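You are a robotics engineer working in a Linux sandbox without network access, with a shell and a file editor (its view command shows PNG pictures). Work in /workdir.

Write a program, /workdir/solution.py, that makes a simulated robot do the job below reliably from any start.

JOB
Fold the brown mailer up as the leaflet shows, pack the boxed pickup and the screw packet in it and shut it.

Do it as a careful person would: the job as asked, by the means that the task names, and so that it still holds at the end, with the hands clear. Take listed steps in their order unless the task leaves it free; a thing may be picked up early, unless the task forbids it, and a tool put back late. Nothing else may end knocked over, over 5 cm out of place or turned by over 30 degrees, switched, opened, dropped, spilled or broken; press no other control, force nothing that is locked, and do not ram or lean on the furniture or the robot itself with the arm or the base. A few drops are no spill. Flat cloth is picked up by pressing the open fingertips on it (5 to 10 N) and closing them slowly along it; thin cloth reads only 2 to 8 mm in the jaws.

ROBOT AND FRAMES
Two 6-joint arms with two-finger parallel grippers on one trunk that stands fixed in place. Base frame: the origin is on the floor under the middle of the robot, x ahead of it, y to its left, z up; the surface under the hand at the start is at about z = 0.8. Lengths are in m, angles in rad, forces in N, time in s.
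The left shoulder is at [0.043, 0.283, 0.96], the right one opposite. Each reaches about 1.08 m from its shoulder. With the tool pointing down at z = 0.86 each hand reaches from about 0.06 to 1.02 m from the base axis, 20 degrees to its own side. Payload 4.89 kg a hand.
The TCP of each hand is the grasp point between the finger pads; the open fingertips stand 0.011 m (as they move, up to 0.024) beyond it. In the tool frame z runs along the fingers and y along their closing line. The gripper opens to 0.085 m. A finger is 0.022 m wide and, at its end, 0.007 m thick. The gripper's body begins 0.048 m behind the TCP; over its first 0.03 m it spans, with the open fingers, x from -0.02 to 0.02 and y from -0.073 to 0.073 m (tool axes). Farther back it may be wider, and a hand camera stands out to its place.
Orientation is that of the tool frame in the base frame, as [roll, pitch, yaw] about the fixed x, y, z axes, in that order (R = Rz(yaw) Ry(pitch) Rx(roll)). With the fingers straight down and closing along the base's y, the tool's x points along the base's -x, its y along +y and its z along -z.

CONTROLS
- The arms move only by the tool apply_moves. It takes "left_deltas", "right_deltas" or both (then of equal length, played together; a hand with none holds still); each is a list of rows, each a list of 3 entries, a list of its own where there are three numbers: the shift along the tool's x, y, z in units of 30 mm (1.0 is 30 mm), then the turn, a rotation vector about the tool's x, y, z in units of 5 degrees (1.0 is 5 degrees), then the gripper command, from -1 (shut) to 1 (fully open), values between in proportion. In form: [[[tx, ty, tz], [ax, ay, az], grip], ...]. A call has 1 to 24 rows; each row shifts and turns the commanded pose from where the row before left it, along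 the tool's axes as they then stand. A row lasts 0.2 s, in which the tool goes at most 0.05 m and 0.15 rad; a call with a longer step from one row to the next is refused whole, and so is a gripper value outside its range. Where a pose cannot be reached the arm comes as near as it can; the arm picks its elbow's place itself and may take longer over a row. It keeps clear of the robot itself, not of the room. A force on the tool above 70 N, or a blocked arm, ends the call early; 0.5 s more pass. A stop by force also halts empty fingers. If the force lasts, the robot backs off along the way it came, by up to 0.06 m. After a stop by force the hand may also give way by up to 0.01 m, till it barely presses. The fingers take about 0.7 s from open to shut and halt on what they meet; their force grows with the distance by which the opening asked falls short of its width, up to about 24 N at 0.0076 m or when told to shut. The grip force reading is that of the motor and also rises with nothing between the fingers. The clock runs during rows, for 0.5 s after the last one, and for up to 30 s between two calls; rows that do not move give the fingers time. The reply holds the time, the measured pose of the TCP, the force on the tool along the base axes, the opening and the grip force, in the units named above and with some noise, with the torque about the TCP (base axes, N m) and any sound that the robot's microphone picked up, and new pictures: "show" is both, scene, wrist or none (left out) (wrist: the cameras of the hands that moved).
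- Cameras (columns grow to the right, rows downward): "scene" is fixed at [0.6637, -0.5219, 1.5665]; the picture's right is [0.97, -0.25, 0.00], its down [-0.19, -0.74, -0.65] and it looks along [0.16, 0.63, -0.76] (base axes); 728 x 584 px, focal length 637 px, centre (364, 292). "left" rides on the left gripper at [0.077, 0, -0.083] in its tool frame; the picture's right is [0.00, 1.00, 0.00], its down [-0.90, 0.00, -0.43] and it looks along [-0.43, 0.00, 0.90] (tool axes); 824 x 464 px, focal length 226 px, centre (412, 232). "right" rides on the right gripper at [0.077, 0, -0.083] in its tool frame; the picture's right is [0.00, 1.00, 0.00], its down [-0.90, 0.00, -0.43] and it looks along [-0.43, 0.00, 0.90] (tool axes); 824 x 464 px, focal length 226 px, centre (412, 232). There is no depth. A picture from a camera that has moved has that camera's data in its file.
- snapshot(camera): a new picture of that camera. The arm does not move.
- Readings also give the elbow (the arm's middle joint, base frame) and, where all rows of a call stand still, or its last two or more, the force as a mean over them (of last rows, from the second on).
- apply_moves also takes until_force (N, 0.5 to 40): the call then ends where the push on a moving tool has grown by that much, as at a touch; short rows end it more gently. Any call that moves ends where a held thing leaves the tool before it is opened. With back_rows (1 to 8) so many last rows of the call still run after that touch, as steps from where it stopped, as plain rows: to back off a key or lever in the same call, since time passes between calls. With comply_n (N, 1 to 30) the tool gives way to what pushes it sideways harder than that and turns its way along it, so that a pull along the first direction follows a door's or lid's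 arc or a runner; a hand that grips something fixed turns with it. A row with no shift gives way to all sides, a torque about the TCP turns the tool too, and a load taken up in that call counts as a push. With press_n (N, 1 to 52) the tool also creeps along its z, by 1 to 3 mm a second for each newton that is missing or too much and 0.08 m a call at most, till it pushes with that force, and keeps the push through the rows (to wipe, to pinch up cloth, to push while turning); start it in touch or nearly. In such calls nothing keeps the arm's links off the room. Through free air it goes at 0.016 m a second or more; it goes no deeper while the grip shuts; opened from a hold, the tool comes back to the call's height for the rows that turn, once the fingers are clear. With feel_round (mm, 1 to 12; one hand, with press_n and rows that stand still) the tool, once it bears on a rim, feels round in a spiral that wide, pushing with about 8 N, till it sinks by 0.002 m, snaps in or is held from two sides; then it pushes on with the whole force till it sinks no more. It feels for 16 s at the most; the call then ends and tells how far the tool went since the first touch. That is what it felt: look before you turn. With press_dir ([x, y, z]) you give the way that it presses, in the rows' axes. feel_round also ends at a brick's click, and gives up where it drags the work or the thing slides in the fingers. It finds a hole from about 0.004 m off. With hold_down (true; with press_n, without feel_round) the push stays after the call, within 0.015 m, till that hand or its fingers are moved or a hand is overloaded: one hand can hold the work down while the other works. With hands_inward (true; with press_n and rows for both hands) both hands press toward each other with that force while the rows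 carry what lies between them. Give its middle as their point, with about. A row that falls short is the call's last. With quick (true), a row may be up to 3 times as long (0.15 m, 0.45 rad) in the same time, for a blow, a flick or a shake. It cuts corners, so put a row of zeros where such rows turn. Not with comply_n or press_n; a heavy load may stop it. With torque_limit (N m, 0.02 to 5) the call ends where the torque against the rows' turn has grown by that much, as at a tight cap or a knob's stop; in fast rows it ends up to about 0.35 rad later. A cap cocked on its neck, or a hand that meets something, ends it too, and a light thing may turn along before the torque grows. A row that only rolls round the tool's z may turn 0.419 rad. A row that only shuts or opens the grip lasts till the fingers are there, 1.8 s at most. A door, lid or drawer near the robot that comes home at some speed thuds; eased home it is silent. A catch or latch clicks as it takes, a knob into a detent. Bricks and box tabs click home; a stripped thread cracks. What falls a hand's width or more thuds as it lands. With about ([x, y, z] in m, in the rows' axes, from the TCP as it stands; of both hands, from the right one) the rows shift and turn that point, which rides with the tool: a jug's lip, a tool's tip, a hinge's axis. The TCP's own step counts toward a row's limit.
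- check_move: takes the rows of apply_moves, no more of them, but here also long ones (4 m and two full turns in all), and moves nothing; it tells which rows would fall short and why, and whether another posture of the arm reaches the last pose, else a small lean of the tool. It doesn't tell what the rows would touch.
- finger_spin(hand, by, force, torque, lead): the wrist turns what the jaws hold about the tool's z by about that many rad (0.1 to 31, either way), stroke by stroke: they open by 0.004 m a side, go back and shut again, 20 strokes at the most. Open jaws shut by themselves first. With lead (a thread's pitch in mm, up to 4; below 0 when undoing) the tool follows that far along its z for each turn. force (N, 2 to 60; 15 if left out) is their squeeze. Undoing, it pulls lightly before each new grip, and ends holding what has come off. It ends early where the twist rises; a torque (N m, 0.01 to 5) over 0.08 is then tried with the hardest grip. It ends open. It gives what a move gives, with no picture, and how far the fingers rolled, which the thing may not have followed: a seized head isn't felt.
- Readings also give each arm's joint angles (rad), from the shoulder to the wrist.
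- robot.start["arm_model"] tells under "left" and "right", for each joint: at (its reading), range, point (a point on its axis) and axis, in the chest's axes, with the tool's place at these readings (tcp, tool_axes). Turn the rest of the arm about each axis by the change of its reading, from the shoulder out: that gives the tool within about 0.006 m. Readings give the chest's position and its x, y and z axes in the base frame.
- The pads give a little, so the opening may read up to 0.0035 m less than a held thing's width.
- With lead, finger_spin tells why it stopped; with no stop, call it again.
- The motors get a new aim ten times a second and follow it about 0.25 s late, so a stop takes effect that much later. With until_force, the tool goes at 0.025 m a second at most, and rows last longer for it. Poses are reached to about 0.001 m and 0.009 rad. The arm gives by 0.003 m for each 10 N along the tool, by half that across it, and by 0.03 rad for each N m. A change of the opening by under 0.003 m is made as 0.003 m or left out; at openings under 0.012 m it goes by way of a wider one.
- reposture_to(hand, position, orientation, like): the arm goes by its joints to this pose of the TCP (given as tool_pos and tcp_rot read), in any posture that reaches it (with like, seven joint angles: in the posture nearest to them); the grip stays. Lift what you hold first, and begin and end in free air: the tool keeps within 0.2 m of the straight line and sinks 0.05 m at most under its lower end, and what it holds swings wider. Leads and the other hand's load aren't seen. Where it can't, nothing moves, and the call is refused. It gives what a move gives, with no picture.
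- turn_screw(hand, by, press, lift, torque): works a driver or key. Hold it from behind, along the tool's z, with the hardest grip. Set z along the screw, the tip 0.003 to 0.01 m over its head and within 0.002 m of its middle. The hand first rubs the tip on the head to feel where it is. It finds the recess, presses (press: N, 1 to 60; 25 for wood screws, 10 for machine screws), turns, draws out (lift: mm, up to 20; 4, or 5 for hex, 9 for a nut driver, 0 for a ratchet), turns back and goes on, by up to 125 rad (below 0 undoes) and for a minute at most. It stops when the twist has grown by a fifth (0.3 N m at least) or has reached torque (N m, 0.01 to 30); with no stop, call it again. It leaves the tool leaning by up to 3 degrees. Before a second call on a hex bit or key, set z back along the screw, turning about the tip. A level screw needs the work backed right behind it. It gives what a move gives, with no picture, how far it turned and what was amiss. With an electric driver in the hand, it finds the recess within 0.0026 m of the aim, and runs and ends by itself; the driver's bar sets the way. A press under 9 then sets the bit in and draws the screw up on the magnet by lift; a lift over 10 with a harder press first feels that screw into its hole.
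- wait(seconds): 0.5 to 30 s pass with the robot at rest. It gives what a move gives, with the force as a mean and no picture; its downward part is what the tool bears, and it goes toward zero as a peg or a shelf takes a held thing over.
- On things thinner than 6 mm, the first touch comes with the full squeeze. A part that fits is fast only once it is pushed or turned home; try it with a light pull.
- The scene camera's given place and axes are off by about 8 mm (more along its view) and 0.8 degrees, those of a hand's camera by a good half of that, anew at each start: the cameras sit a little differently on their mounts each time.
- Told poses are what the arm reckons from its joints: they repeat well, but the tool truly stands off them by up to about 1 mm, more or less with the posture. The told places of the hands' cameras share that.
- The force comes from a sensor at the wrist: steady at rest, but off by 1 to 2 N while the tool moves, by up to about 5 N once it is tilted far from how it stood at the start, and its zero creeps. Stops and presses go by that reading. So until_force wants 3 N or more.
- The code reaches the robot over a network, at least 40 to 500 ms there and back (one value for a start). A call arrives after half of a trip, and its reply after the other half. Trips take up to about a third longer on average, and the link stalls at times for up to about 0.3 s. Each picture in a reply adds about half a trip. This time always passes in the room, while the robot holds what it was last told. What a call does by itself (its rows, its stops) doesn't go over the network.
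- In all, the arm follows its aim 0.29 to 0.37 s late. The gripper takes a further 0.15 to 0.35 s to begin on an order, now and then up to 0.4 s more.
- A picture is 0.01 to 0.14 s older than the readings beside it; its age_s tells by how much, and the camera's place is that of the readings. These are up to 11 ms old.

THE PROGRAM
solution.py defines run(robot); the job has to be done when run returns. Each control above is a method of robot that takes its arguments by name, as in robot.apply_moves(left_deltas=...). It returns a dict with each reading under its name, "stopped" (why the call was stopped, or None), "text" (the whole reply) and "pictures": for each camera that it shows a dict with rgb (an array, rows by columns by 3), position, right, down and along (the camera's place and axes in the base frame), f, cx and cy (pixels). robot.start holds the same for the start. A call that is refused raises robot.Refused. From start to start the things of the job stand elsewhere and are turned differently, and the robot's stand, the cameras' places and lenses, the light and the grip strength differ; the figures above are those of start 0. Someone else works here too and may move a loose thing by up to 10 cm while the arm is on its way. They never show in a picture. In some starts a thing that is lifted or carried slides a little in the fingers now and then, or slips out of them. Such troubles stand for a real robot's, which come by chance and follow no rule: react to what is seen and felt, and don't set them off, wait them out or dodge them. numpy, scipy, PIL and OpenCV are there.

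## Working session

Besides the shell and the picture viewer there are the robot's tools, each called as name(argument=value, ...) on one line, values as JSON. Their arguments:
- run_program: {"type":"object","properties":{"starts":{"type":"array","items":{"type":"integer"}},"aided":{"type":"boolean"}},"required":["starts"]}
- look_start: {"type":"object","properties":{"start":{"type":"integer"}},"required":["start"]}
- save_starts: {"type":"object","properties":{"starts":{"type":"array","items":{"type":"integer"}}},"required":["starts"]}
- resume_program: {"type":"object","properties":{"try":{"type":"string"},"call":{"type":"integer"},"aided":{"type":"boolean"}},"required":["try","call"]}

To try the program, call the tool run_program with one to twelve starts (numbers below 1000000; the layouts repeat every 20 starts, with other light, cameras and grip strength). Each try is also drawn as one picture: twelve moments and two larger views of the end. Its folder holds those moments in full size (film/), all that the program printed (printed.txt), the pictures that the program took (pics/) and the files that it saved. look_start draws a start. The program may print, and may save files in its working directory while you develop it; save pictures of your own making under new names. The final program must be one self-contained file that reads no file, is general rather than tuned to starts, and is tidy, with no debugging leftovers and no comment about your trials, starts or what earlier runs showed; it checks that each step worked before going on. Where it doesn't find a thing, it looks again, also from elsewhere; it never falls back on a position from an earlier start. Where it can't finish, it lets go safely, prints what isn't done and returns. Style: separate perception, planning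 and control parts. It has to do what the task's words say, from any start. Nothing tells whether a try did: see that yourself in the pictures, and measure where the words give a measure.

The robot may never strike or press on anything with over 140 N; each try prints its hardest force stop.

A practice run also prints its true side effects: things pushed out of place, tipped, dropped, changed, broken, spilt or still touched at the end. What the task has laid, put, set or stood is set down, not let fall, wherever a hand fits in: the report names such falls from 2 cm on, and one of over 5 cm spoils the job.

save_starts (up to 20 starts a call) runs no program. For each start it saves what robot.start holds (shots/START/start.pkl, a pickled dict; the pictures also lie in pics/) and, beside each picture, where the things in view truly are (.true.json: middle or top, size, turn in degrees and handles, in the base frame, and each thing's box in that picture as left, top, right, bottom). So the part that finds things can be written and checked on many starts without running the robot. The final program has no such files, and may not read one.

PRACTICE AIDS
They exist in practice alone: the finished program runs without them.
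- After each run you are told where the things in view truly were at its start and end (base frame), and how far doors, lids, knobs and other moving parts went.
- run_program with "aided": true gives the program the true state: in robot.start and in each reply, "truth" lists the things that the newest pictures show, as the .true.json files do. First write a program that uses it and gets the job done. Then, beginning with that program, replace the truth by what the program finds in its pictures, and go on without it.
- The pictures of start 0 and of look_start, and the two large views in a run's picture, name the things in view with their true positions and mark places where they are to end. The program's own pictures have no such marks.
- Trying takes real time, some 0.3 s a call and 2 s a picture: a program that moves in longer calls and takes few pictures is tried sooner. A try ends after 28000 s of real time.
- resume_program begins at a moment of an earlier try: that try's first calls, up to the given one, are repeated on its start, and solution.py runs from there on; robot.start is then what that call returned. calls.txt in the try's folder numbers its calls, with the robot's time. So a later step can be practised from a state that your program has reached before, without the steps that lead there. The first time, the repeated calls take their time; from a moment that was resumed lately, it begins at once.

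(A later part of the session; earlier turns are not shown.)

View /workdir/view/sc6.jpg

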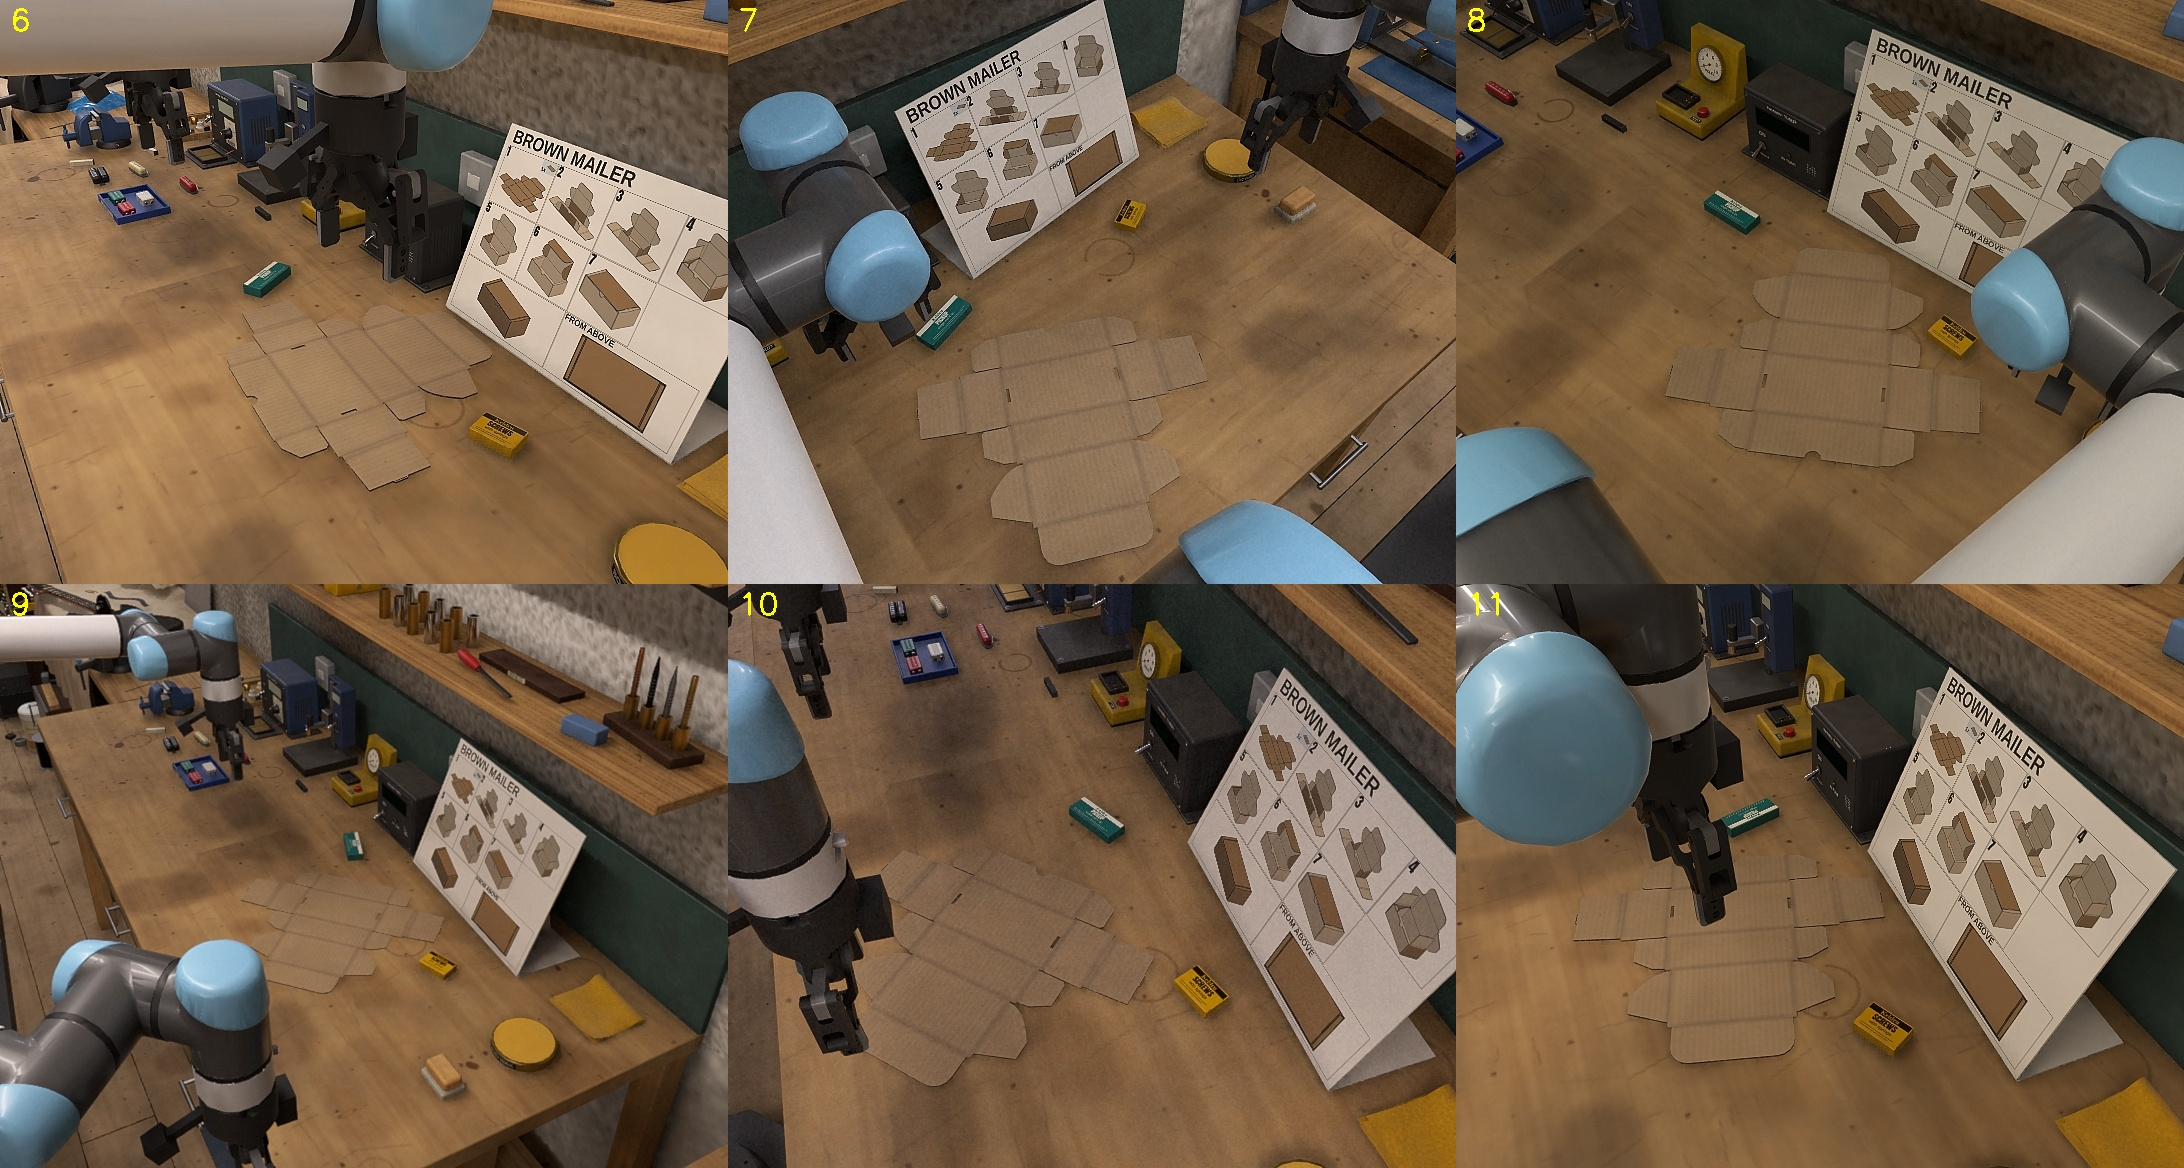

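View /workdir/view/sc12.jpg

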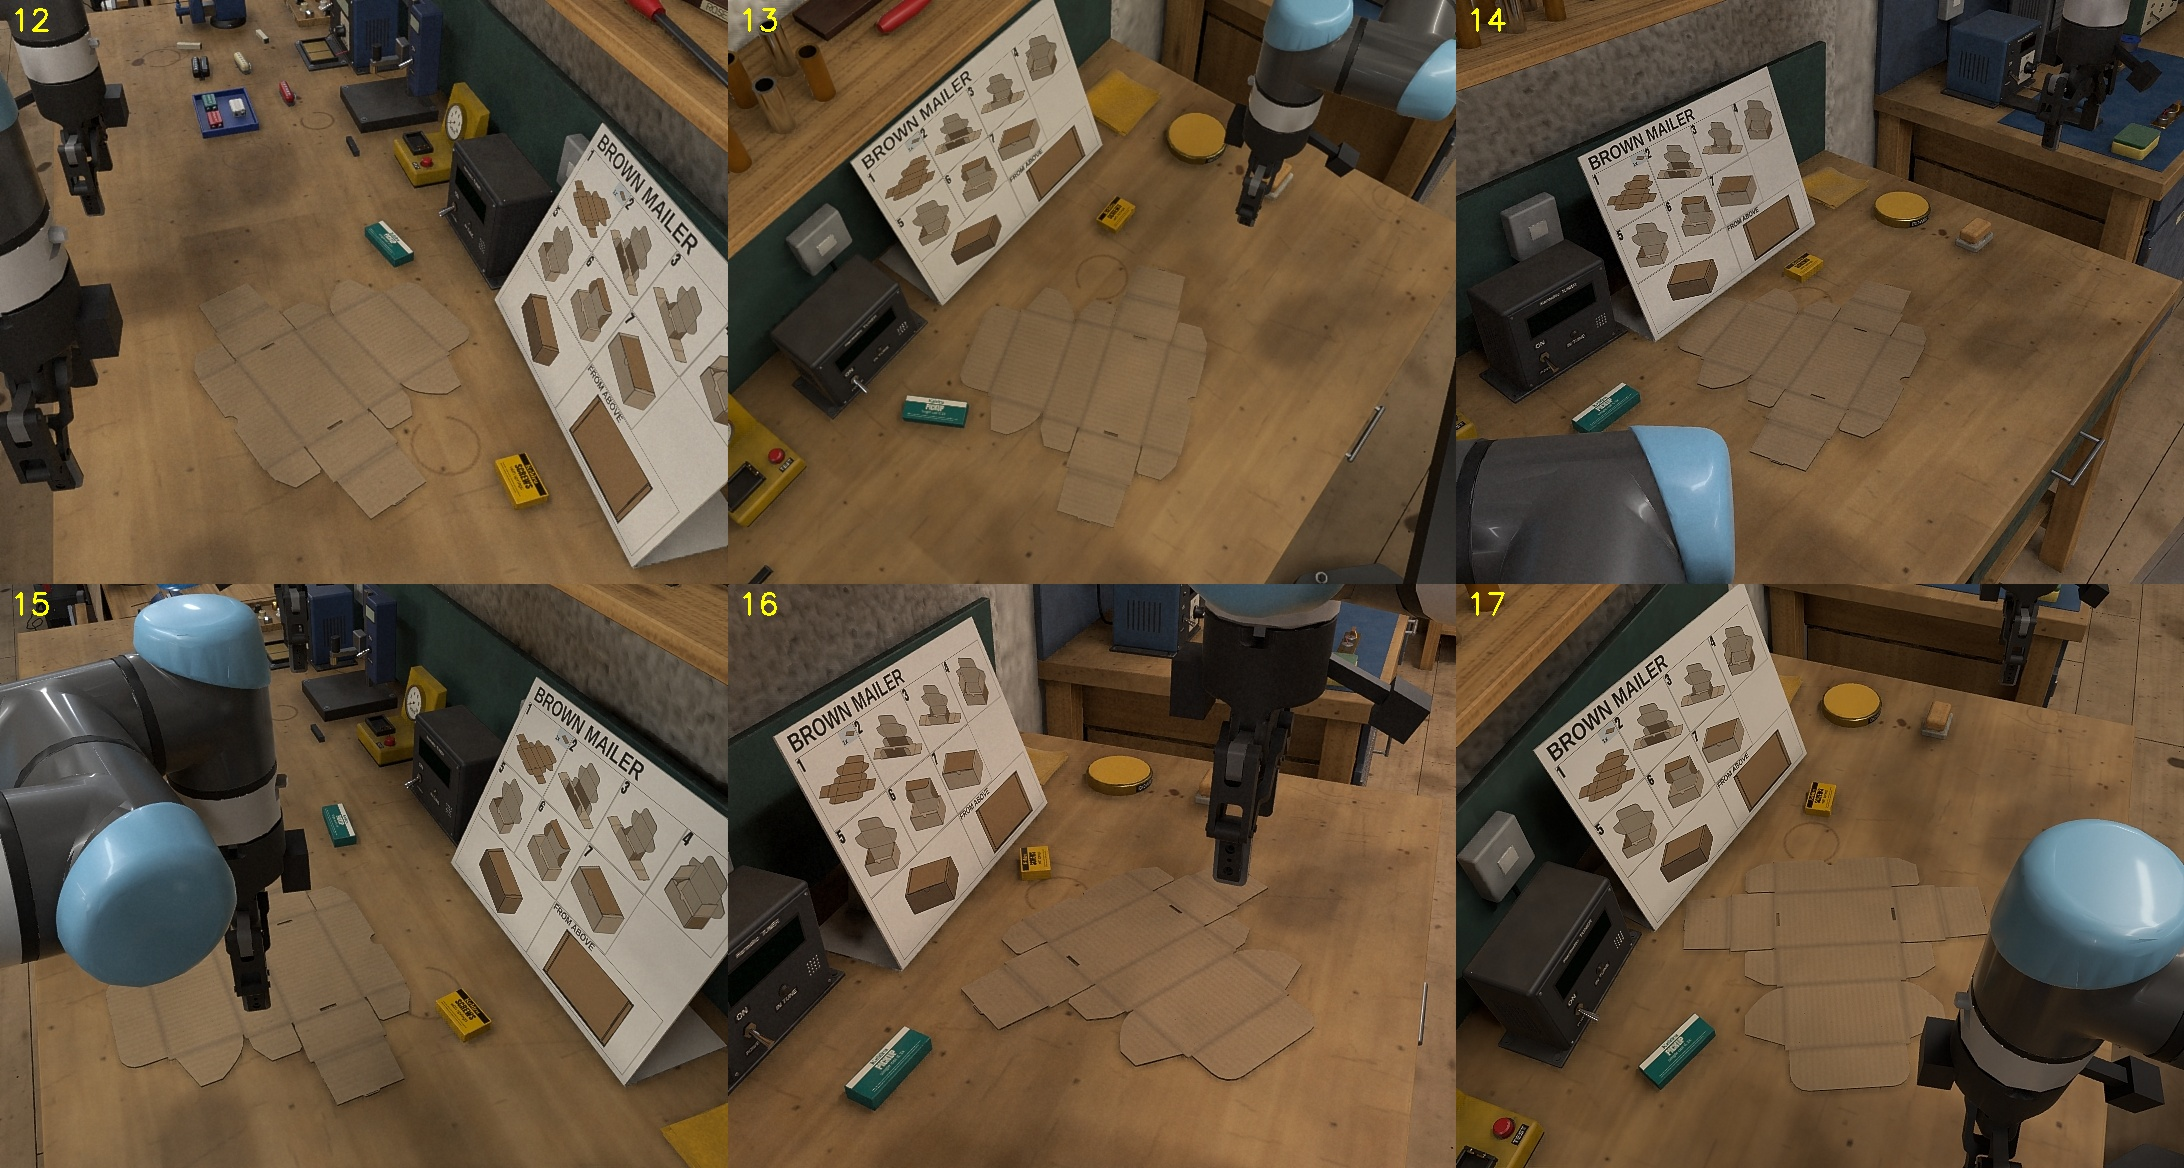

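```bash
cd /workdir; python3 -c "
import cv2,numpy as np
im=cv2.imread('shots/16/pics/000_scene.png')
src=np.float32([[773-728,737-584],[973-728,618-584],[1047-728,804-584],[903-728,968-584]])
W,H=1500,1200
M=cv2.getPerspectiveTransform(src,np.float32([[0,0],[W,0],[W,H],[0,H]]))
cv2.imwrite('view/leaf.png',cv2.warpPerspective(im,M,(W,H),flags=cv2.INTER_CUBIC))
"
```

```text
(no output)
```

View /workdir/view/leaf.png

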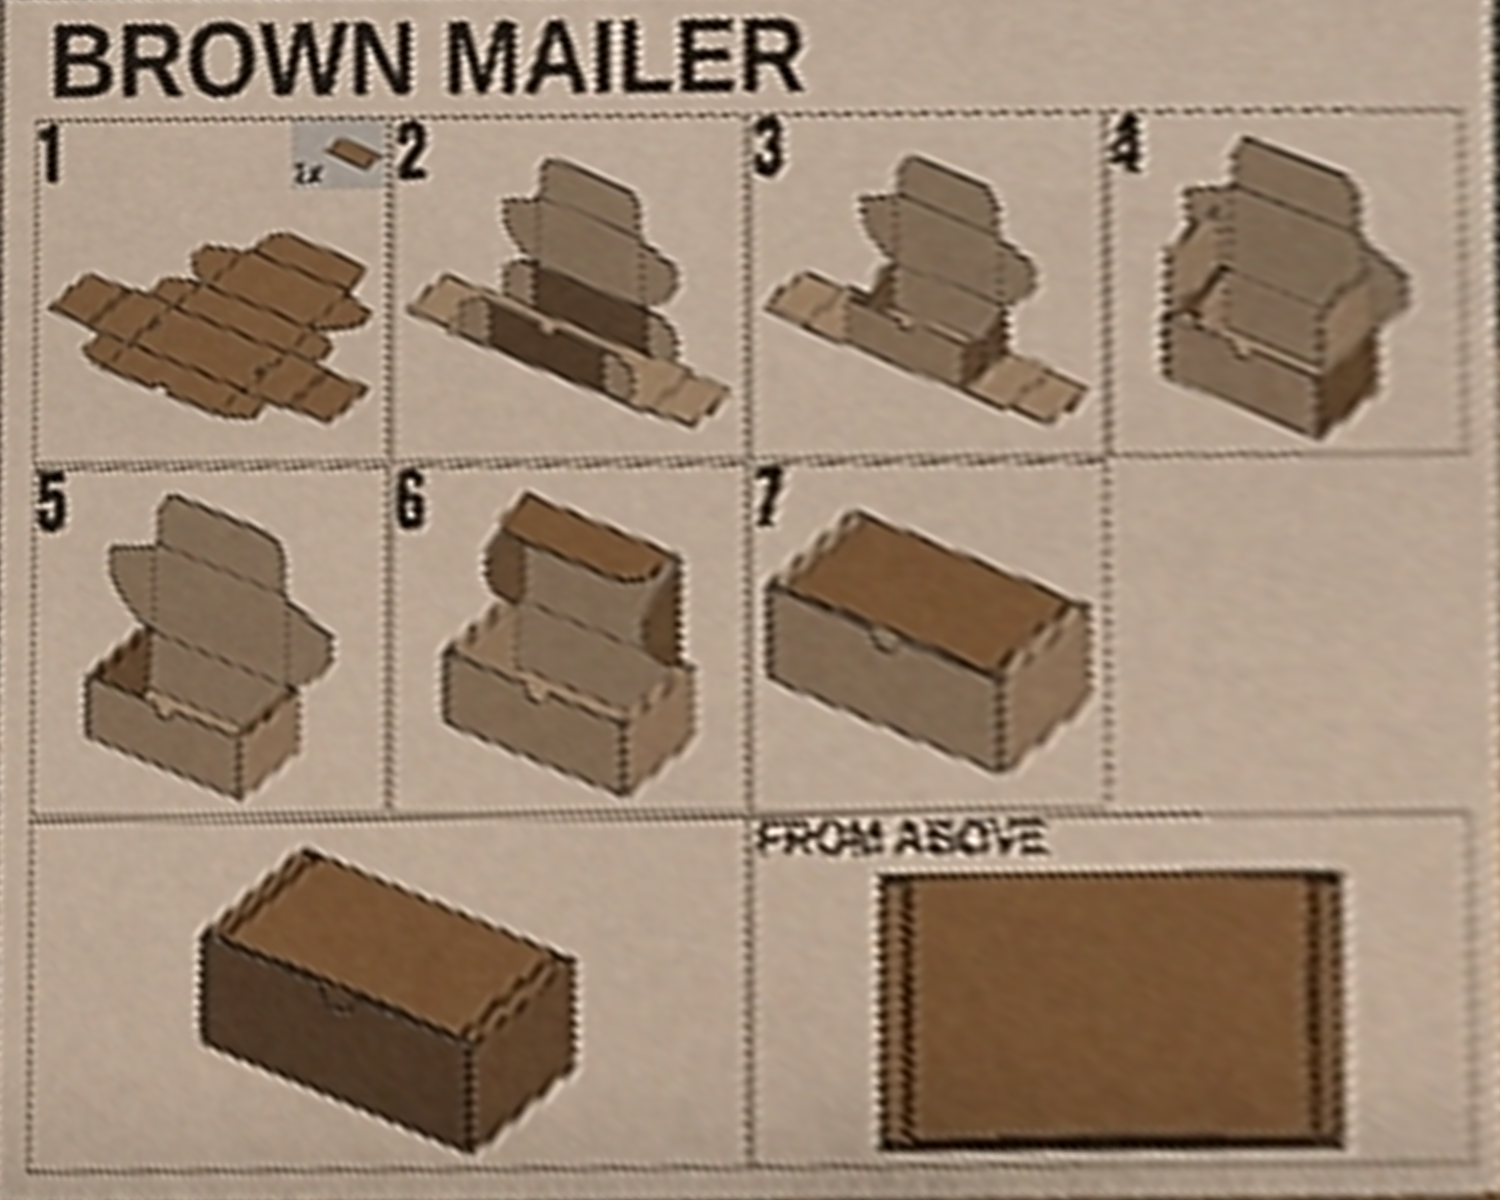

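```bash
cd /workdir; cat > geo.py <<'E'
import json,glob,pickle,numpy as np,collections
acc=collections.defaultdict(lambda: collections.defaultdict(list))
poses={}
for s in range(20):
    T={}
    for c in ['scene','left','right']:
        for t in json.load(open(f'shots/{s}/pics/000_{c}.true.json'))['things']: T[t['name']]=t
    m=T['brown mailer']; a=np.radians(m['yaw']); R=np.array([[np.cos(a),-np.sin(a),0],[np.sin(a),np.cos(a),0],[0,0,1]])
    c=np.array(m['centre'])
    for n,t in T.items():
        if n.startswith('brown mailer '):
            for k in ['centre','pivot','top']:
                if k in t: acc[n][k].append(R.T@(np.array(t[k])-c))
            if 'handles' in t: acc[n]['handle'].append(R.T@(np.array(t['handles'][0])-c))
            if 'axis' in t: acc[n]['axis'].append(R.T@np.array(t['axis'])/1000); acc[n]['now'].append([t['now']/1000]); acc[n]['so'].append(np.array(t['shut_open'])/1000)
np.set_printoptions(precision=1,suppress=True)
for n in sorted(acc):
    print(n[13:].ljust(18),' '.join(f'{k}={np.mean(v,0)*1000}' for k,v in acc[n].items()),len(acc[n]['centre']), np.ptp(acc[n]['now'])*1000 if len(acc[n]['now']) else '')
E
python3 geo.py
```

```text
back wall          centre=[ 0.2 76.3  0. ] pivot=[ 0.2 46.5  0. ] axis=[ 1. -0.  0.] now=[0.] so=[90.  0.] 13 0.0
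front wall         centre=[ -0.1 -75.7   0. ] pivot=[ -0.1 -46.4   0. ] axis=[-1.  0.  0.] now=[0.] so=[90.  0.] 14 0.0
inside             top=[0.1 4.1 2. ] 0 
left back ear      centre=[-104.8   74.7    0. ] pivot=[-84.6  76.8   0. ] handle=[-119.1   71.     0. ] axis=[0. 1. 0.] now=[0.] so=[90.  0.] 13 0.0
left front ear     centre=[-105.1  -74.1    0. ] pivot=[-85.  -76.6   0. ] handle=[-119.4  -70.6    0. ] axis=[0. 1. 0.] now=[0.] so=[90.  0.] 14 0.0
left inner wall    centre=[-182.7    0.3    0. ] pivot=[-153.9    0.1    0. ] handle=[-204.1    0.2    0. ] axis=[-0.  1.  0.] now=[0.] so=[90.  0.] 12 0.0
left lid wing      centre=[-97.9 150.3   0. ] pivot=[-76.6 148.9   0. ] handle=[-118.7  159.     0. ] axis=[0. 1. 0.] now=[0.] so=[90.  0.] 13 0.0
left outer wall    centre=[-117.8    0.1    0. ] pivot=[-88.2   0.1   0. ] axis=[-0.  1.  0.] now=[0.] so=[90.  0.] 10 0.0
left wall top      centre=[-150.8   -0.1    0. ] pivot=[-147.2    0.2    0. ] axis=[-0.  1.  0.] now=[0.] so=[90.  0.] 11 0.0
lid                centre=[  0.5 150.6   0. ] pivot=[  0.4 105.6   0. ] axis=[ 1. -0.  0.] now=[0.] so=[90.  0.] 14 0.0
right back ear     centre=[105.3  74.2   0. ] pivot=[85.3 76.5  0. ] handle=[119.7  70.5   0. ] axis=[-0. -1.  0.] now=[0.] so=[90.  0.] 12 0.0
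right front ear    centre=[104.8 -74.6   0. ] pivot=[ 84.8 -76.9   0. ] handle=[119.2 -71.    0. ] axis=[-0. -1.  0.] now=[0.] so=[90.  0.] 12 0.0
right inner wall   centre=[182.8  -0.6   0. ] pivot=[154.1  -0.5   0. ] handle=[204.3  -0.7   0. ] axis=[-0. -1.  0.] now=[0.] so=[90.  0.] 13 0.0
right lid wing     centre=[ 98.8 149.9   0. ] pivot=[ 77.4 148.6   0. ] handle=[119.6 158.4   0. ] axis=[-0. -1.  0.] now=[0.] so=[90.  0.] 13 0.0
right outer wall   centre=[118.1  -0.2   0. ] pivot=[88.3 -0.2  0. ] axis=[-0. -1.  0.] now=[0.] so=[90.  0.] 13 0.0
right wall top     centre=[151.   -0.4   0. ] pivot=[147.3  -0.5   0. ] axis=[-0. -1.  0.] now=[0.] so=[90.  0.] 15 0.0
tuck flap          centre=[  0.6 221.    0. ] pivot=[  0.5 195.    0. ] handle=[  0.6 239.3   0. ] axis=[ 1. -0.  0.] now=[0.] so=[90.  0.] 11 0.0
```

```bash
cd /workdir; python3 -c "
import pkgutil; print(sorted(m.name for m in pkgutil.iter_modules() if 'site-packages' in str(m.module_finder) or 'dist-packages' in str(m.module_finder)))"; which gcc g++ ffmpeg; python3 --version
mkdir -p dev; cat > dev/lib0.py <<'E'
import numpy as np, cv2, pickle, json
from scipy.spatial.transform import Rotation as Rot
np.set_printoptions(precision=4, suppress=True, linewidth=200)
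def unit(v):
    v=np.asarray(v,float); return v/np.linalg.norm(v)
def rz(a):
    return Rot.from_rotvec([0,0,a]).as_matrix()
def rotv(v): return Rot.from_rotvec(v).as_matrix()
def tool(z,x):
    z=unit(z); x=np.asarray(x,float); x=unit(x-z*(x@z)); return np.column_stack([x,np.cross(z,x),z])
class Bot:
    def __init__(s,robot):
        s.r=robot; s.last=robot.start; s.T={}; s.cmd={}; s.w={}
        s.note(robot.start)
        for h in ('left','right'):
            s.cmd[h]=s.pose(h); s.w[h]=min(0.085,max(0,s.last[h+'_width']))
    def note(s,rep):
        if 'left_tool_pos' in rep: s.last=rep
        s.new={t['name']:t for t in rep.get('truth',[]) or []} if not isinstance(rep.get('truth'),dict) else {t['name']:t for t in rep['truth']['things']}
        s.T.update(s.new)
        return rep
    def pose(s,h):
        return np.array(s.last[h+'_tool_pos'],float),Rot.from_euler('xyz',s.last[h+'_tcp_rot']).as_matrix()
    def snap(s,c):
        return s.note(s.r.snapshot(camera=c))
    def go(s,left=None,right=None,step=0.045,turn=0.14,sync=True,**kw):
        paths={h:p for h,p in (('left',left),('right',right)) if p is not None}
        paths={h:(p if isinstance(p,list) else [p]) for h,p in paths.items()}
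        n=max(len(p) for p in paths.values())
        cur={h:(*(s.pose(h) if sync else s.cmd[h]),s.w[h]) for h in paths}
        seq={h:[cur[h]] for h in paths}
        for i in range(n):
            tg={}; k=1
            for h,p in paths.items():
                t=p[min(i,len(p)-1)]; c=seq[h][-1]
                t=(np.array(t[0],float) if t[0] is not None else c[0],t[1] if t[1] is not None else c[1],t[2] if len(t)>2 and t[2] is not None else c[2])
                rv=Rot.from_matrix(c[1].T@t[1]).as_rotvec()
                tg[h]=(c,t,rv); k=max(k,int(np.ceil(np.linalg.norm(t[0]-c[0])/step)),int(np.ceil(np.linalg.norm(rv)/turn)))
            for h,(c,t,rv) in tg.items():
                for j in range(1,k+1): seq[h].append((c[0]+(t[0]-c[0])*j/k,c[1]@rotv(rv*j/k),t[2]))
        rows={h:[[list(a[1].T@(b[0]-a[0])/0.03),list(np.degrees(Rot.from_matrix(a[1].T@b[1]).as_rotvec())/5),float(np.clip(b[2]/0.0425-1,-1,1))] for a,b in zip(q,q[1:])] for h,q in seq.items()}
        N=len(next(iter(rows.values())))
        show=kw.pop('show',None)
        for i in range(0,N,24):
            k2=dict(kw)
            if show and i+24>=N: k2['show']=show
            rep=s.note(s.r.apply_moves(**{h+'_deltas':r[i:i+24] for h,r in rows.items()},**k2))
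            if rep['stopped']: print('STOP',rep['stopped']); break
        for h in paths:
            s.cmd[h]=seq[h][-1][:2] if not rep['stopped'] else s.pose(h); s.w[h]=seq[h][-1][2]
        return rep
    def frame(s):
        m=s.T['brown mailer']; c=np.array(m['centre']); c[2]=0.8
        return c,rz(np.radians(m['yaw']))
    def angles(s,tag=''):
        sh=lambda n:''.join(w[0] for w in n.split()[2:])
        m=s.new.get('brown mailer')
        print(tag,'t=%.1f'%s.last['time_s'],(m['centre'],m['yaw'],m['tilt']) if m else '',' '.join(f"{sh(n)}={t['now']:.0f}" for n,t in sorted(s.new.items()) if 'now' in t and n.startswith('brown')))
E
cat > dev/e1.py <<'E'
def run(robot):
    b=Bot(robot)
    print(type(robot.start['truth']))
    c,R=b.frame()
    D=tool([0,0,-1],[-1,0,0])
    a=np.radians(25.5)
    look=tool([-np.sin(a),0,-np.cos(a)],[-1,0,0])
    r=b.go(right=([0.45,-0.5,1.1],D),left=([0.45,0.5,1.1],D),show='scene')
    print(r['text']); print(r.keys())
    mid=c+R@[0,0.07,0]
    def cam(p,Rt): return (np.array(p)-Rt@[0.077,0,-0.083],Rt)
    r=b.go(left=cam(mid+[-0.02,0,0.30],D),show='wrist')
    print(b.cmd['left'][0],b.pose('left')[0])
    r=b.go(left=cam(mid+[0.05,0,0.22],D),show='wrist')
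    print(b.cmd['left'][0],b.pose('left')[0])
    for q in [(-.14,0),(.14,0),(0.1,.16),(-.1,.16),(0,-0.07)]:
        r=b.go(left=cam(c+R@[q[0],q[1],0.13],D),show='wrist')
        print(b.cmd['left'][0],b.pose('left')[0])
    b.go(left=([0.55,0.25,1.05],D))
    # look at the right gripper
    Rl=tool([0,-np.cos(a),-np.sin(a)*-1],[0,0,1])
    b.go(left=cam([0.55,0.10,1.08],Rl))
    b.go(right=([0.55,-0.08,1.0],D,0.085)); b.snap('left')
    b.go(right=([0.55,-0.08,1.0],rz(np.pi/2)@D,0.085)); b.snap('left')
    b.go(right=[([0.55,-0.08,1.0],rz(np.pi/2)@D,0.04)]); b.snap('left')
    r=b.go(right=[([0.55,-0.08,1.0],rz(np.pi/2)@D,0.0)]); b.snap('left')
    print(r['text'])
    b.go(right=([0.55,-0.04,1.07],rz(np.pi/2)@D,0.0)); b.snap('left')
    r=b.go(right=([0.55,-0.04,1.07],D,0.0)); r2=b.snap('left'); b.snap('scene')
    print(r['text']); print(r2.keys(), r2['text'])
E
cat dev/lib0.py dev/e1.py > solution.py
```

```text
['OpenGL', 'PIL', 'absl', 'etils', 'fsspec', 'glfw', 'importlib_resources', 'mujoco', 'numpy', 'scipy', 'typing_extensions', 'zipp']
Python 3.13.15which: no gcc in (/usr/local/sbin:/usr/local/bin:/usr/sbin:/usr/bin:/sbin:/bin)
which: no g++ in (/usr/local/sbin:/usr/local/bin:/usr/sbin:/usr/bin:/sbin:/bin)
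which: no ffmpeg in (/usr/local/sbin:/usr/local/bin:/usr/sbin:/usr/bin:/sbin:/bin)
```

run_program(starts=[4], aided=true)

```text
start 4: the program ran to its end; ended at 42 s after 23 calls; force stops 0; side effects: none; picture: runs/002_start4/film.png
truly, at the start (base frame, m): brown mailer middle [0.63, -0.122, 0.801], turned 75.0 degrees; boxed pickup middle [0.732, 0.208, 0.809], turned -95.0 degrees; brown mailer inside top [0.626, -0.121, 0.803], turned 75.0 degrees; screw packet middle [0.804, -0.221, 0.808], turned -77.0 degrees; felt polishing block middle [0.681, -0.496, 0.818], turned -83.0 degrees; brown mailer right lid wing middle [0.511, 0.012, 0.801], turned to 0.0 degrees (shut 90.0, open 0.0); brown mailer right back ear middle [0.586, -0.002, 0.801], turned to 0.0 degrees (shut 90.0, open 0.0); brown mailer right inner wall middle [0.678, 0.054, 0.801], turned to -0.0 degrees (shut 90.0, open 0.0); brown mailer right wall top middle [0.67, 0.023, 0.801], turned to -0.0 degrees (shut 90.0, open 0.0); brown mailer right outer wall middle [0.661, -0.008, 0.801], turned to -0.0 degrees (shut 90.0, open 0.0); brown mailer left inner wall middle [0.582, -0.299, 0.801], turned to -0.0 degrees (shut 90.0, open 0.0); open wax tin middle [0.84, -0.477, 0.81], turned -83.0 degrees; brown mailer left wall top middle [0.591, -0.268, 0.801], turned to -0.0 degrees (shut 90.0, open 0.0); brown mailer left front ear middle [0.674, -0.243, 0.801], turned to -0.0 degrees (shut 90.0, open 0.0); brown mailer lid middle [0.485, -0.083, 0.801], turned to -0.0 degrees (shut 90.0, open 0.0); brown mailer tuck flap middle [0.417, -0.064, 0.801], turned to -0.0 degrees (shut 90.0, open 0.0)
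truly, at the end (base frame, m): brown mailer middle [0.63, -0.122, 0.801], turned 75.0 degrees; boxed pickup middle [0.732, 0.208, 0.809], turned -95.0 degrees; brown mailer inside top [0.626, -0.121, 0.803], turned 75.0 degrees; screw packet middle [0.804, -0.221, 0.808], turned -77.0 degrees; brown mailer right back ear middle [0.586, -0.002, 0.801], turned to 0.0 degrees (shut 90.0, open 0.0); brown mailer right lid wing middle [0.511, 0.012, 0.801], turned to 0.0 degrees (shut 90.0, open 0.0); brown mailer back wall middle [0.557, -0.102, 0.801], turned to -0.0 degrees (shut 90.0, open 0.0); brown mailer lid middle [0.485, -0.083, 0.801], turned to -0.0 degrees (shut 90.0, open 0.0); brown mailer right outer wall middle [0.661, -0.008, 0.801], turned to -0.0 degrees (shut 90.0, open 0.0); brown mailer right wall top middle [0.67, 0.023, 0.801], turned to -0.0 degrees (shut 90.0, open 0.0); brown mailer right inner wall middle [0.678, 0.054, 0.801], turned to -0.0 degrees (shut 90.0, open 0.0); brown mailer tuck flap middle [0.417, -0.064, 0.801], turned to -0.0 degrees (shut 90.0, open 0.0); brown mailer right front ear middle [0.729, -0.041, 0.801], turned to -0.0 degrees (shut 90.0, open 0.0); brown mailer left lid wing middle [0.46, -0.178, 0.801], turned to 0.0 degrees (shut 90.0, open 0.0); brown mailer left back ear middle [0.531, -0.204, 0.801], turned to 0.0 degrees (shut 90.0, open 0.0); brown mailer front wall middle [0.703, -0.142, 0.801], turned to -0.0 degrees (shut 90.0, open 0.0)
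truly, parts that move: brown mailer right lid wing turns from 90 (shut) to 0 (open) degrees: 0 at the start, 0 to 0 on the way, 0 at the end; brown mailer right back ear turns from 90 (shut) to 0 (open) degrees: 0 at the start, 0 to 0 on the way, 0 at the end; brown mailer right inner wall turns from 90 (shut) to 0 (open) degrees: -0 at the start, -0 to -0 on the way, -0 at the end; brown mailer right wall top turns from 90 (shut) to 0 (open) degrees: -0 at the start, -0 to -0 on the way, -0 at the end; brown mailer right outer wall turns from 90 (shut) to 0 (open) degrees: -0 at the start, -0 to -0 on the way, -0 at the end; brown mailer left inner wall turns from 90 (shut) to 0 (open) degrees: -0 at the start, -0 to -0 on the way, -0 at the end; brown mailer left wall top turns from 90 (shut) to 0 (open) degrees: -0 at the start, -0 to -0 on the way, -0 at the end; brown mailer left front ear turns from 90 (shut) to 0 (open) degrees: -0 at the start, -0 to -0 on the way, -0 at the end
 [[1.0, 0.0, 0.0], [0.0, 1.0, 0.0], [0.0, 0.0, 1.0]]
dict_keys(['stopped', 'text', 'time_s', 'left_tool_pos', 'left_tcp_rot', 'left_force', 'left_wrist_torque', 'left_width', 'left_finger_force', 'left_joint angles', 'left_elbow', 'right_tool_pos', 'right_tcp_rot', 'right_force', 'right_wrist_torque', 'right_width', 'right_finger_force', 'right_joint angles', 'right_elbow', "left joints allow a turn about the tool's z of", "right joints allow a turn about the tool's z of", 'chest position', 'chest axes', 'truth', 'pictures'])
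[ 0.6194 -0.1039  1.017 ] [ 0.6191 -0.1029  1.0149]
[ 0.6894 -0.1039  0.937 ] [ 0.6895 -0.1036  0.9371]
[ 0.6708 -0.2572  0.847 ] [ 0.6708 -0.2576  0.8483]
[0.7432 0.0132 0.847 ] [0.7434 0.0136 0.8457]
[0.5783 0.016  0.847 ] [0.578  0.0159 0.8465]
[ 0.5266 -0.1772  0.847 ] [ 0.5264 -0.1774  0.8473]
[ 0.7746 -0.1401  0.847 ] [ 0.7749 -0.1398  0.8476]
time_s: 36.4
left_tool_pos: [0.5505, -0.0081, 1.0451]
left_tcp_rot: [0.01, -1.129, 1.562]
left_force: [8.8, -0.1, -2.0]
left_wrist_torque: [-0.36, -0.62, -1.08]
left_width: 0.0851
left_finger_force: 0.1
left_joint angles: [0.148, 0.963, 0.0, 1.447, -1.04, 0.466, -1.909]
left_elbow: [0.4039, 0.3609, 1.2029]
right_tool_pos: [0.5506, -0.0803, 0.9993]
right_tcp_rot: [3.141, 0.002, -1.571]
right_force: [-0.2, 0.0, -0.4]
right_wrist_torque: [-0.02, -0.03, 0.01]
right_width: 0.0
right_finger_force: 19.2
right_joint angles: [0.379, 0.265, 0.0, 1.642, 1.906, 1.569, -1.192]
right_elbow: [0.1611, -0.372, 1.3701]
right joints allow a turn about the tool's z of: [4.189, -1.745]
chest position: [-0.0, 0.0001, 0.9599]
chest axes: [[1.0, 0.0, 0.0], [0.0, 1.0, 0.0], [0.0, 0.0, 1.0]]
time_s: 41.4
left_tool_pos: [0.5505, -0.0081, 1.0451]
left_tcp_rot: [0.01, -1.129, 1.562]
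left_force: [8.6, -0.3, -2.1]
left_wrist_torque: [-0.37, -0.6, -1.07]
left_width: 0.0851
left_finger_force: 0.1
left_joint angles: [0.148, 0.963, 0.0, 1.447, -1.04, 0.466, -1.909]
left_elbow: [0.4039, 0.3609, 1.2029]
right_tool_pos: [0.5501, -0.0402, 1.071]
right_tcp_rot: [-3.136, 0.0, -3.14]
right_force: [-0.1, -0.2, -0.9]
right_wrist_torque: [0.02, -0.02, 0.02]
right_width: 0.0
right_finger_force: 19.4
right_joint angles: [0.443, 0.281, 0.0, 1.429, 1.709, 1.574, 0.442]
right_elbow: [0.1638, -0.363, 1.3682]
right joints allow a turn about the tool's z of: [2.618, -3.491]
chest position: [-0.0, 0.0001, 0.9599]
chest axes: [[1.0, 0.0, 0.0], [0.0, 1.0, 0.0], [0.0, 0.0, 1.0]]
dict_keys(['stopped', 'text', 'taken', 'truth', 'pictures']) taken
```

```bash
cd /workdir; ls runs/ runs/002_start4 runs/002_start4/*/ | head -80; cat runs/002_start4/calls.txt | cut -c1-200; head -40 runs/002_start4/printed.txt; python3 -c "import mujoco; print(mujoco.__version__)"
```

```text
runs/:
002_start4

runs/002_start4:
calls.txt
film
film.png
pics
printed.txt
solution.py

runs/002_start4/film/:
00_0s.png
01_2s.png
02_8s.png
03_8s.png
04_14s.png
05_21s.png
06_29s.png
07_34s.png
08_41s.png
09_41s.png
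10_42s.png
11_42s.png

runs/002_start4/pics/:
000_left.json
000_left.png
000_right.json
000_right.png
000_scene.json
000_scene.png
001_scene.json
001_scene.png
002_left.json
002_left.png
003_left.json
003_left.png
005_left.json
005_left.png
006_left.json
006_left.png
007_left.json
007_left.png
009_left.json
009_left.png
010_left.json
010_left.png
016_left.json
016_left.png
018_left.json
018_left.png
021_left.json
021_left.png
023_left.json
023_left.png
025_left.json
025_left.png
028_left.json
028_left.png
029_scene.json
029_scene.png
1 2.4 s apply_moves
2 6.4 s apply_moves
3 8.0 s apply_moves
4 9.8 s apply_moves
5 12.1 s apply_moves
6 13.8 s apply_moves
7 16.0 s apply_moves
8 18.1 s apply_moves
9 21.4 s apply_moves
10 25.7 s apply_moves
11 28.6 s apply_moves
12 28.7 s snapshot
13 32.1 s apply_moves
14 32.2 s snapshot
15 34.3 s apply_moves
16 34.5 s snapshot
17 36.4 s apply_moves
18 36.5 s snapshot
19 37.9 s apply_moves
20 38.1 s snapshot
21 41.4 s apply_moves
22 41.6 s snapshot
23 41.9 s snapshot
<class 'list'>
time_s: 2.4
left_tool_pos: [0.4499, 0.4999, 1.1005]
left_tcp_rot: [-3.138, 0.0, -3.141]
left_force: [0.0, -0.3, -0.3]
left_wrist_torque: [0.05, -0.03, -0.02]
left_width: 0.0851
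left_finger_force: 0.1
left_joint angles: [-0.548, -0.278, 0.0, 1.915, 1.635, 1.567, -0.548]
left_elbow: [-0.0359, 0.354, 1.369]
right_tool_pos: [0.4502, -0.5001, 1.0999]
right_tcp_rot: [3.14, 0.002, 3.141]
right_force: [0.3, 0.0, 0.1]
right_wrist_torque: [0.0, 0.04, 0.01]
right_width: 0.0851
right_finger_force: 0.0
right_joint angles: [-0.548, -0.278, 0.0, 1.916, 1.641, 1.569, -0.548]
right_elbow: [-0.0358, -0.353, 1.369]
left joints allow a turn about the tool's z of: [2.443, -3.491]
right joints allow a turn about the tool's z of: [3.491, -2.443]
chest position: [-0.0001, 0.0001, 0.9599]
chest axes: [[1.0, 0.0, 0.0], [0.0, 1.0, 0.0], [0.0, 0.0, 1.0]]
dict_keys(['stopped', 'text', 'time_s', 'left_tool_pos', 'left_tcp_rot', 'left_force', 'left_wrist_torque', 'left_width', 'left_finger_force', 'left_joint angles', 'left_elbow', 'right_tool_pos', 'right_tcp_rot', 'right_force', 'right_wrist_torque', 'right_width', 'right_finger_force', 'right_joint angles', 'right_elbow', "left joints allow a turn about the tool's z of", "right joints allow a turn about the tool's z of", 'chest position', 'chest axes', 'truth', 'pictures'])
[ 0.6194 -0.1039  1.017 ] [ 0.6191 -0.1029  1.0149]
[ 0.6894 -0.1039  0.937 ] [ 0.6895 -0.1036  0.9371]
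[ 0.6708 -0.2572  0.847 ] [ 0.6708 -0.2576  0.8483]
[0.7432 0.0132 0.847 ] [0.7434 0.0136 0.8457]
[0.5783 0.016  0.847 ] [0.578  0.0159 0.8465]
[ 0.5266 -0.1772  0.847 ] [ 0.5264 -0.1774  0.8473]
[ 0.7746 -0.1401  0.847 ] [ 0.7749 -0.1398  0.8476]
time_s: 36.4
left_tool_pos: [0.5505, -0.0081, 1.0451]
left_tcp_rot: [0.01, -1.129, 1.562]
left_force: [8.8, -0.1, -2.0]
left_wrist_torque: [-0.36, -0.62, -1.08]
left_width: 0.0851
left_finger_force: 0.1
left_joint angles: [0.148, 0.963, 0.0, 1.447, -1.04, 0.466, -1.909]
left_elbow: [0.4039, 0.3609, 1.2029]
right_tool_pos: [0.5506, -0.0803, 0.9993]
3.10.0
```

View /workdir/runs/002_start4/film.png

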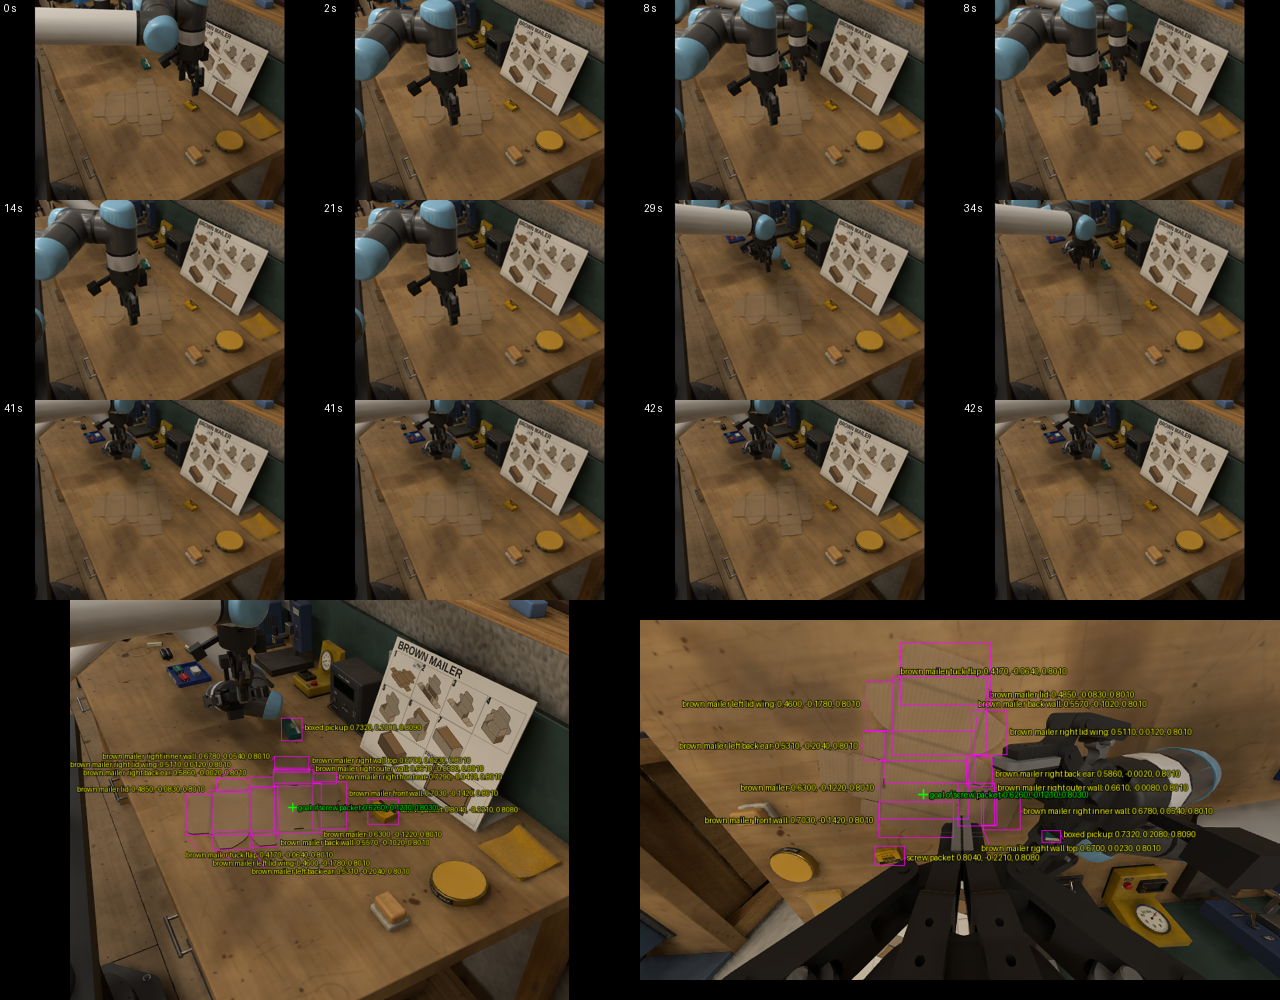

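```bash
cd /workdir; cat > dev/vis.py <<'E'
import cv2,json,numpy as np,glob,sys
def load(p):
    d=json.load(open(p[:-4]+'.json')); d={k:np.array(v) for k,v in d.items()}; d['rgb']=cv2.imread(p)[:,:,::-1].copy(); return d
def proj(d,P):
    v=P-d['position']; z=v@d['along']; return np.stack([d['cx']+d['f']*(v@d['right'])/z,d['cy']+d['f']*(v@d['down'])/z],-1),z
def rect(d,c,yaw,xr,yr,res,z=0.803):
    a=np.radians(yaw); X,Y=np.meshgrid(np.arange(xr[0],xr[1],res),np.arange(yr[1],yr[0],-res))
    P=np.stack([c[0]+np.cos(a)*X-np.sin(a)*Y,c[1]+np.sin(a)*X+np.cos(a)*Y,X*0+z],-1)
    uv,zz=proj(d,P); uv[zz<0]=-9
    return cv2.remap(d['rgb'],(uv[...,0]-.5).astype('f4'),(uv[...,1]-.5).astype('f4'),cv2.INTER_CUBIC)
def sheet(files,out,cols=2,scale=1.0,gamma=0.8):
    ims=[]
    for f in files:
        im=cv2.imread(f); im=(255*(im/255.)**gamma).astype('u1'); im=cv2.resize(im,None,fx=scale,fy=scale,interpolation=cv2.INTER_AREA)
        cv2.putText(im,f.split('/')[-1][:-4],(4,16),0,.55,(0,255,255),1); ims.append(im)
    H=max(i.shape[0] for i in ims); W=max(i.shape[1] for i in ims); R=-(-len(ims)//cols)
    S=np.zeros((R*H,cols*W,3),'u1')
    for k,i in enumerate(ims): S[k//cols*H:k//cols*H+i.shape[0],k%cols*W:k%cols*W+i.shape[1]]=i
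    cv2.imwrite(out,S)
E
python3 - <<'E'
import sys; sys.path.insert(0,'dev')
from vis import *
d=load('runs/002_start4/pics/003_left.png')
im=rect(d,[0.63,-0.122],75,(-.24,.24),(-.13,.27),0.0004)[:,:,::-1].copy()
im=np.clip((im.astype(float)-40)*2,0,255).astype('u1')
cv2.imwrite('view/top.jpg',im)
sheet([f'runs/002_start4/pics/{n:03d}_left.png' for n in (5,7,18,23,25,28)],'view/s.jpg',gamma=0.6)
E
```

```text
(no output)
```

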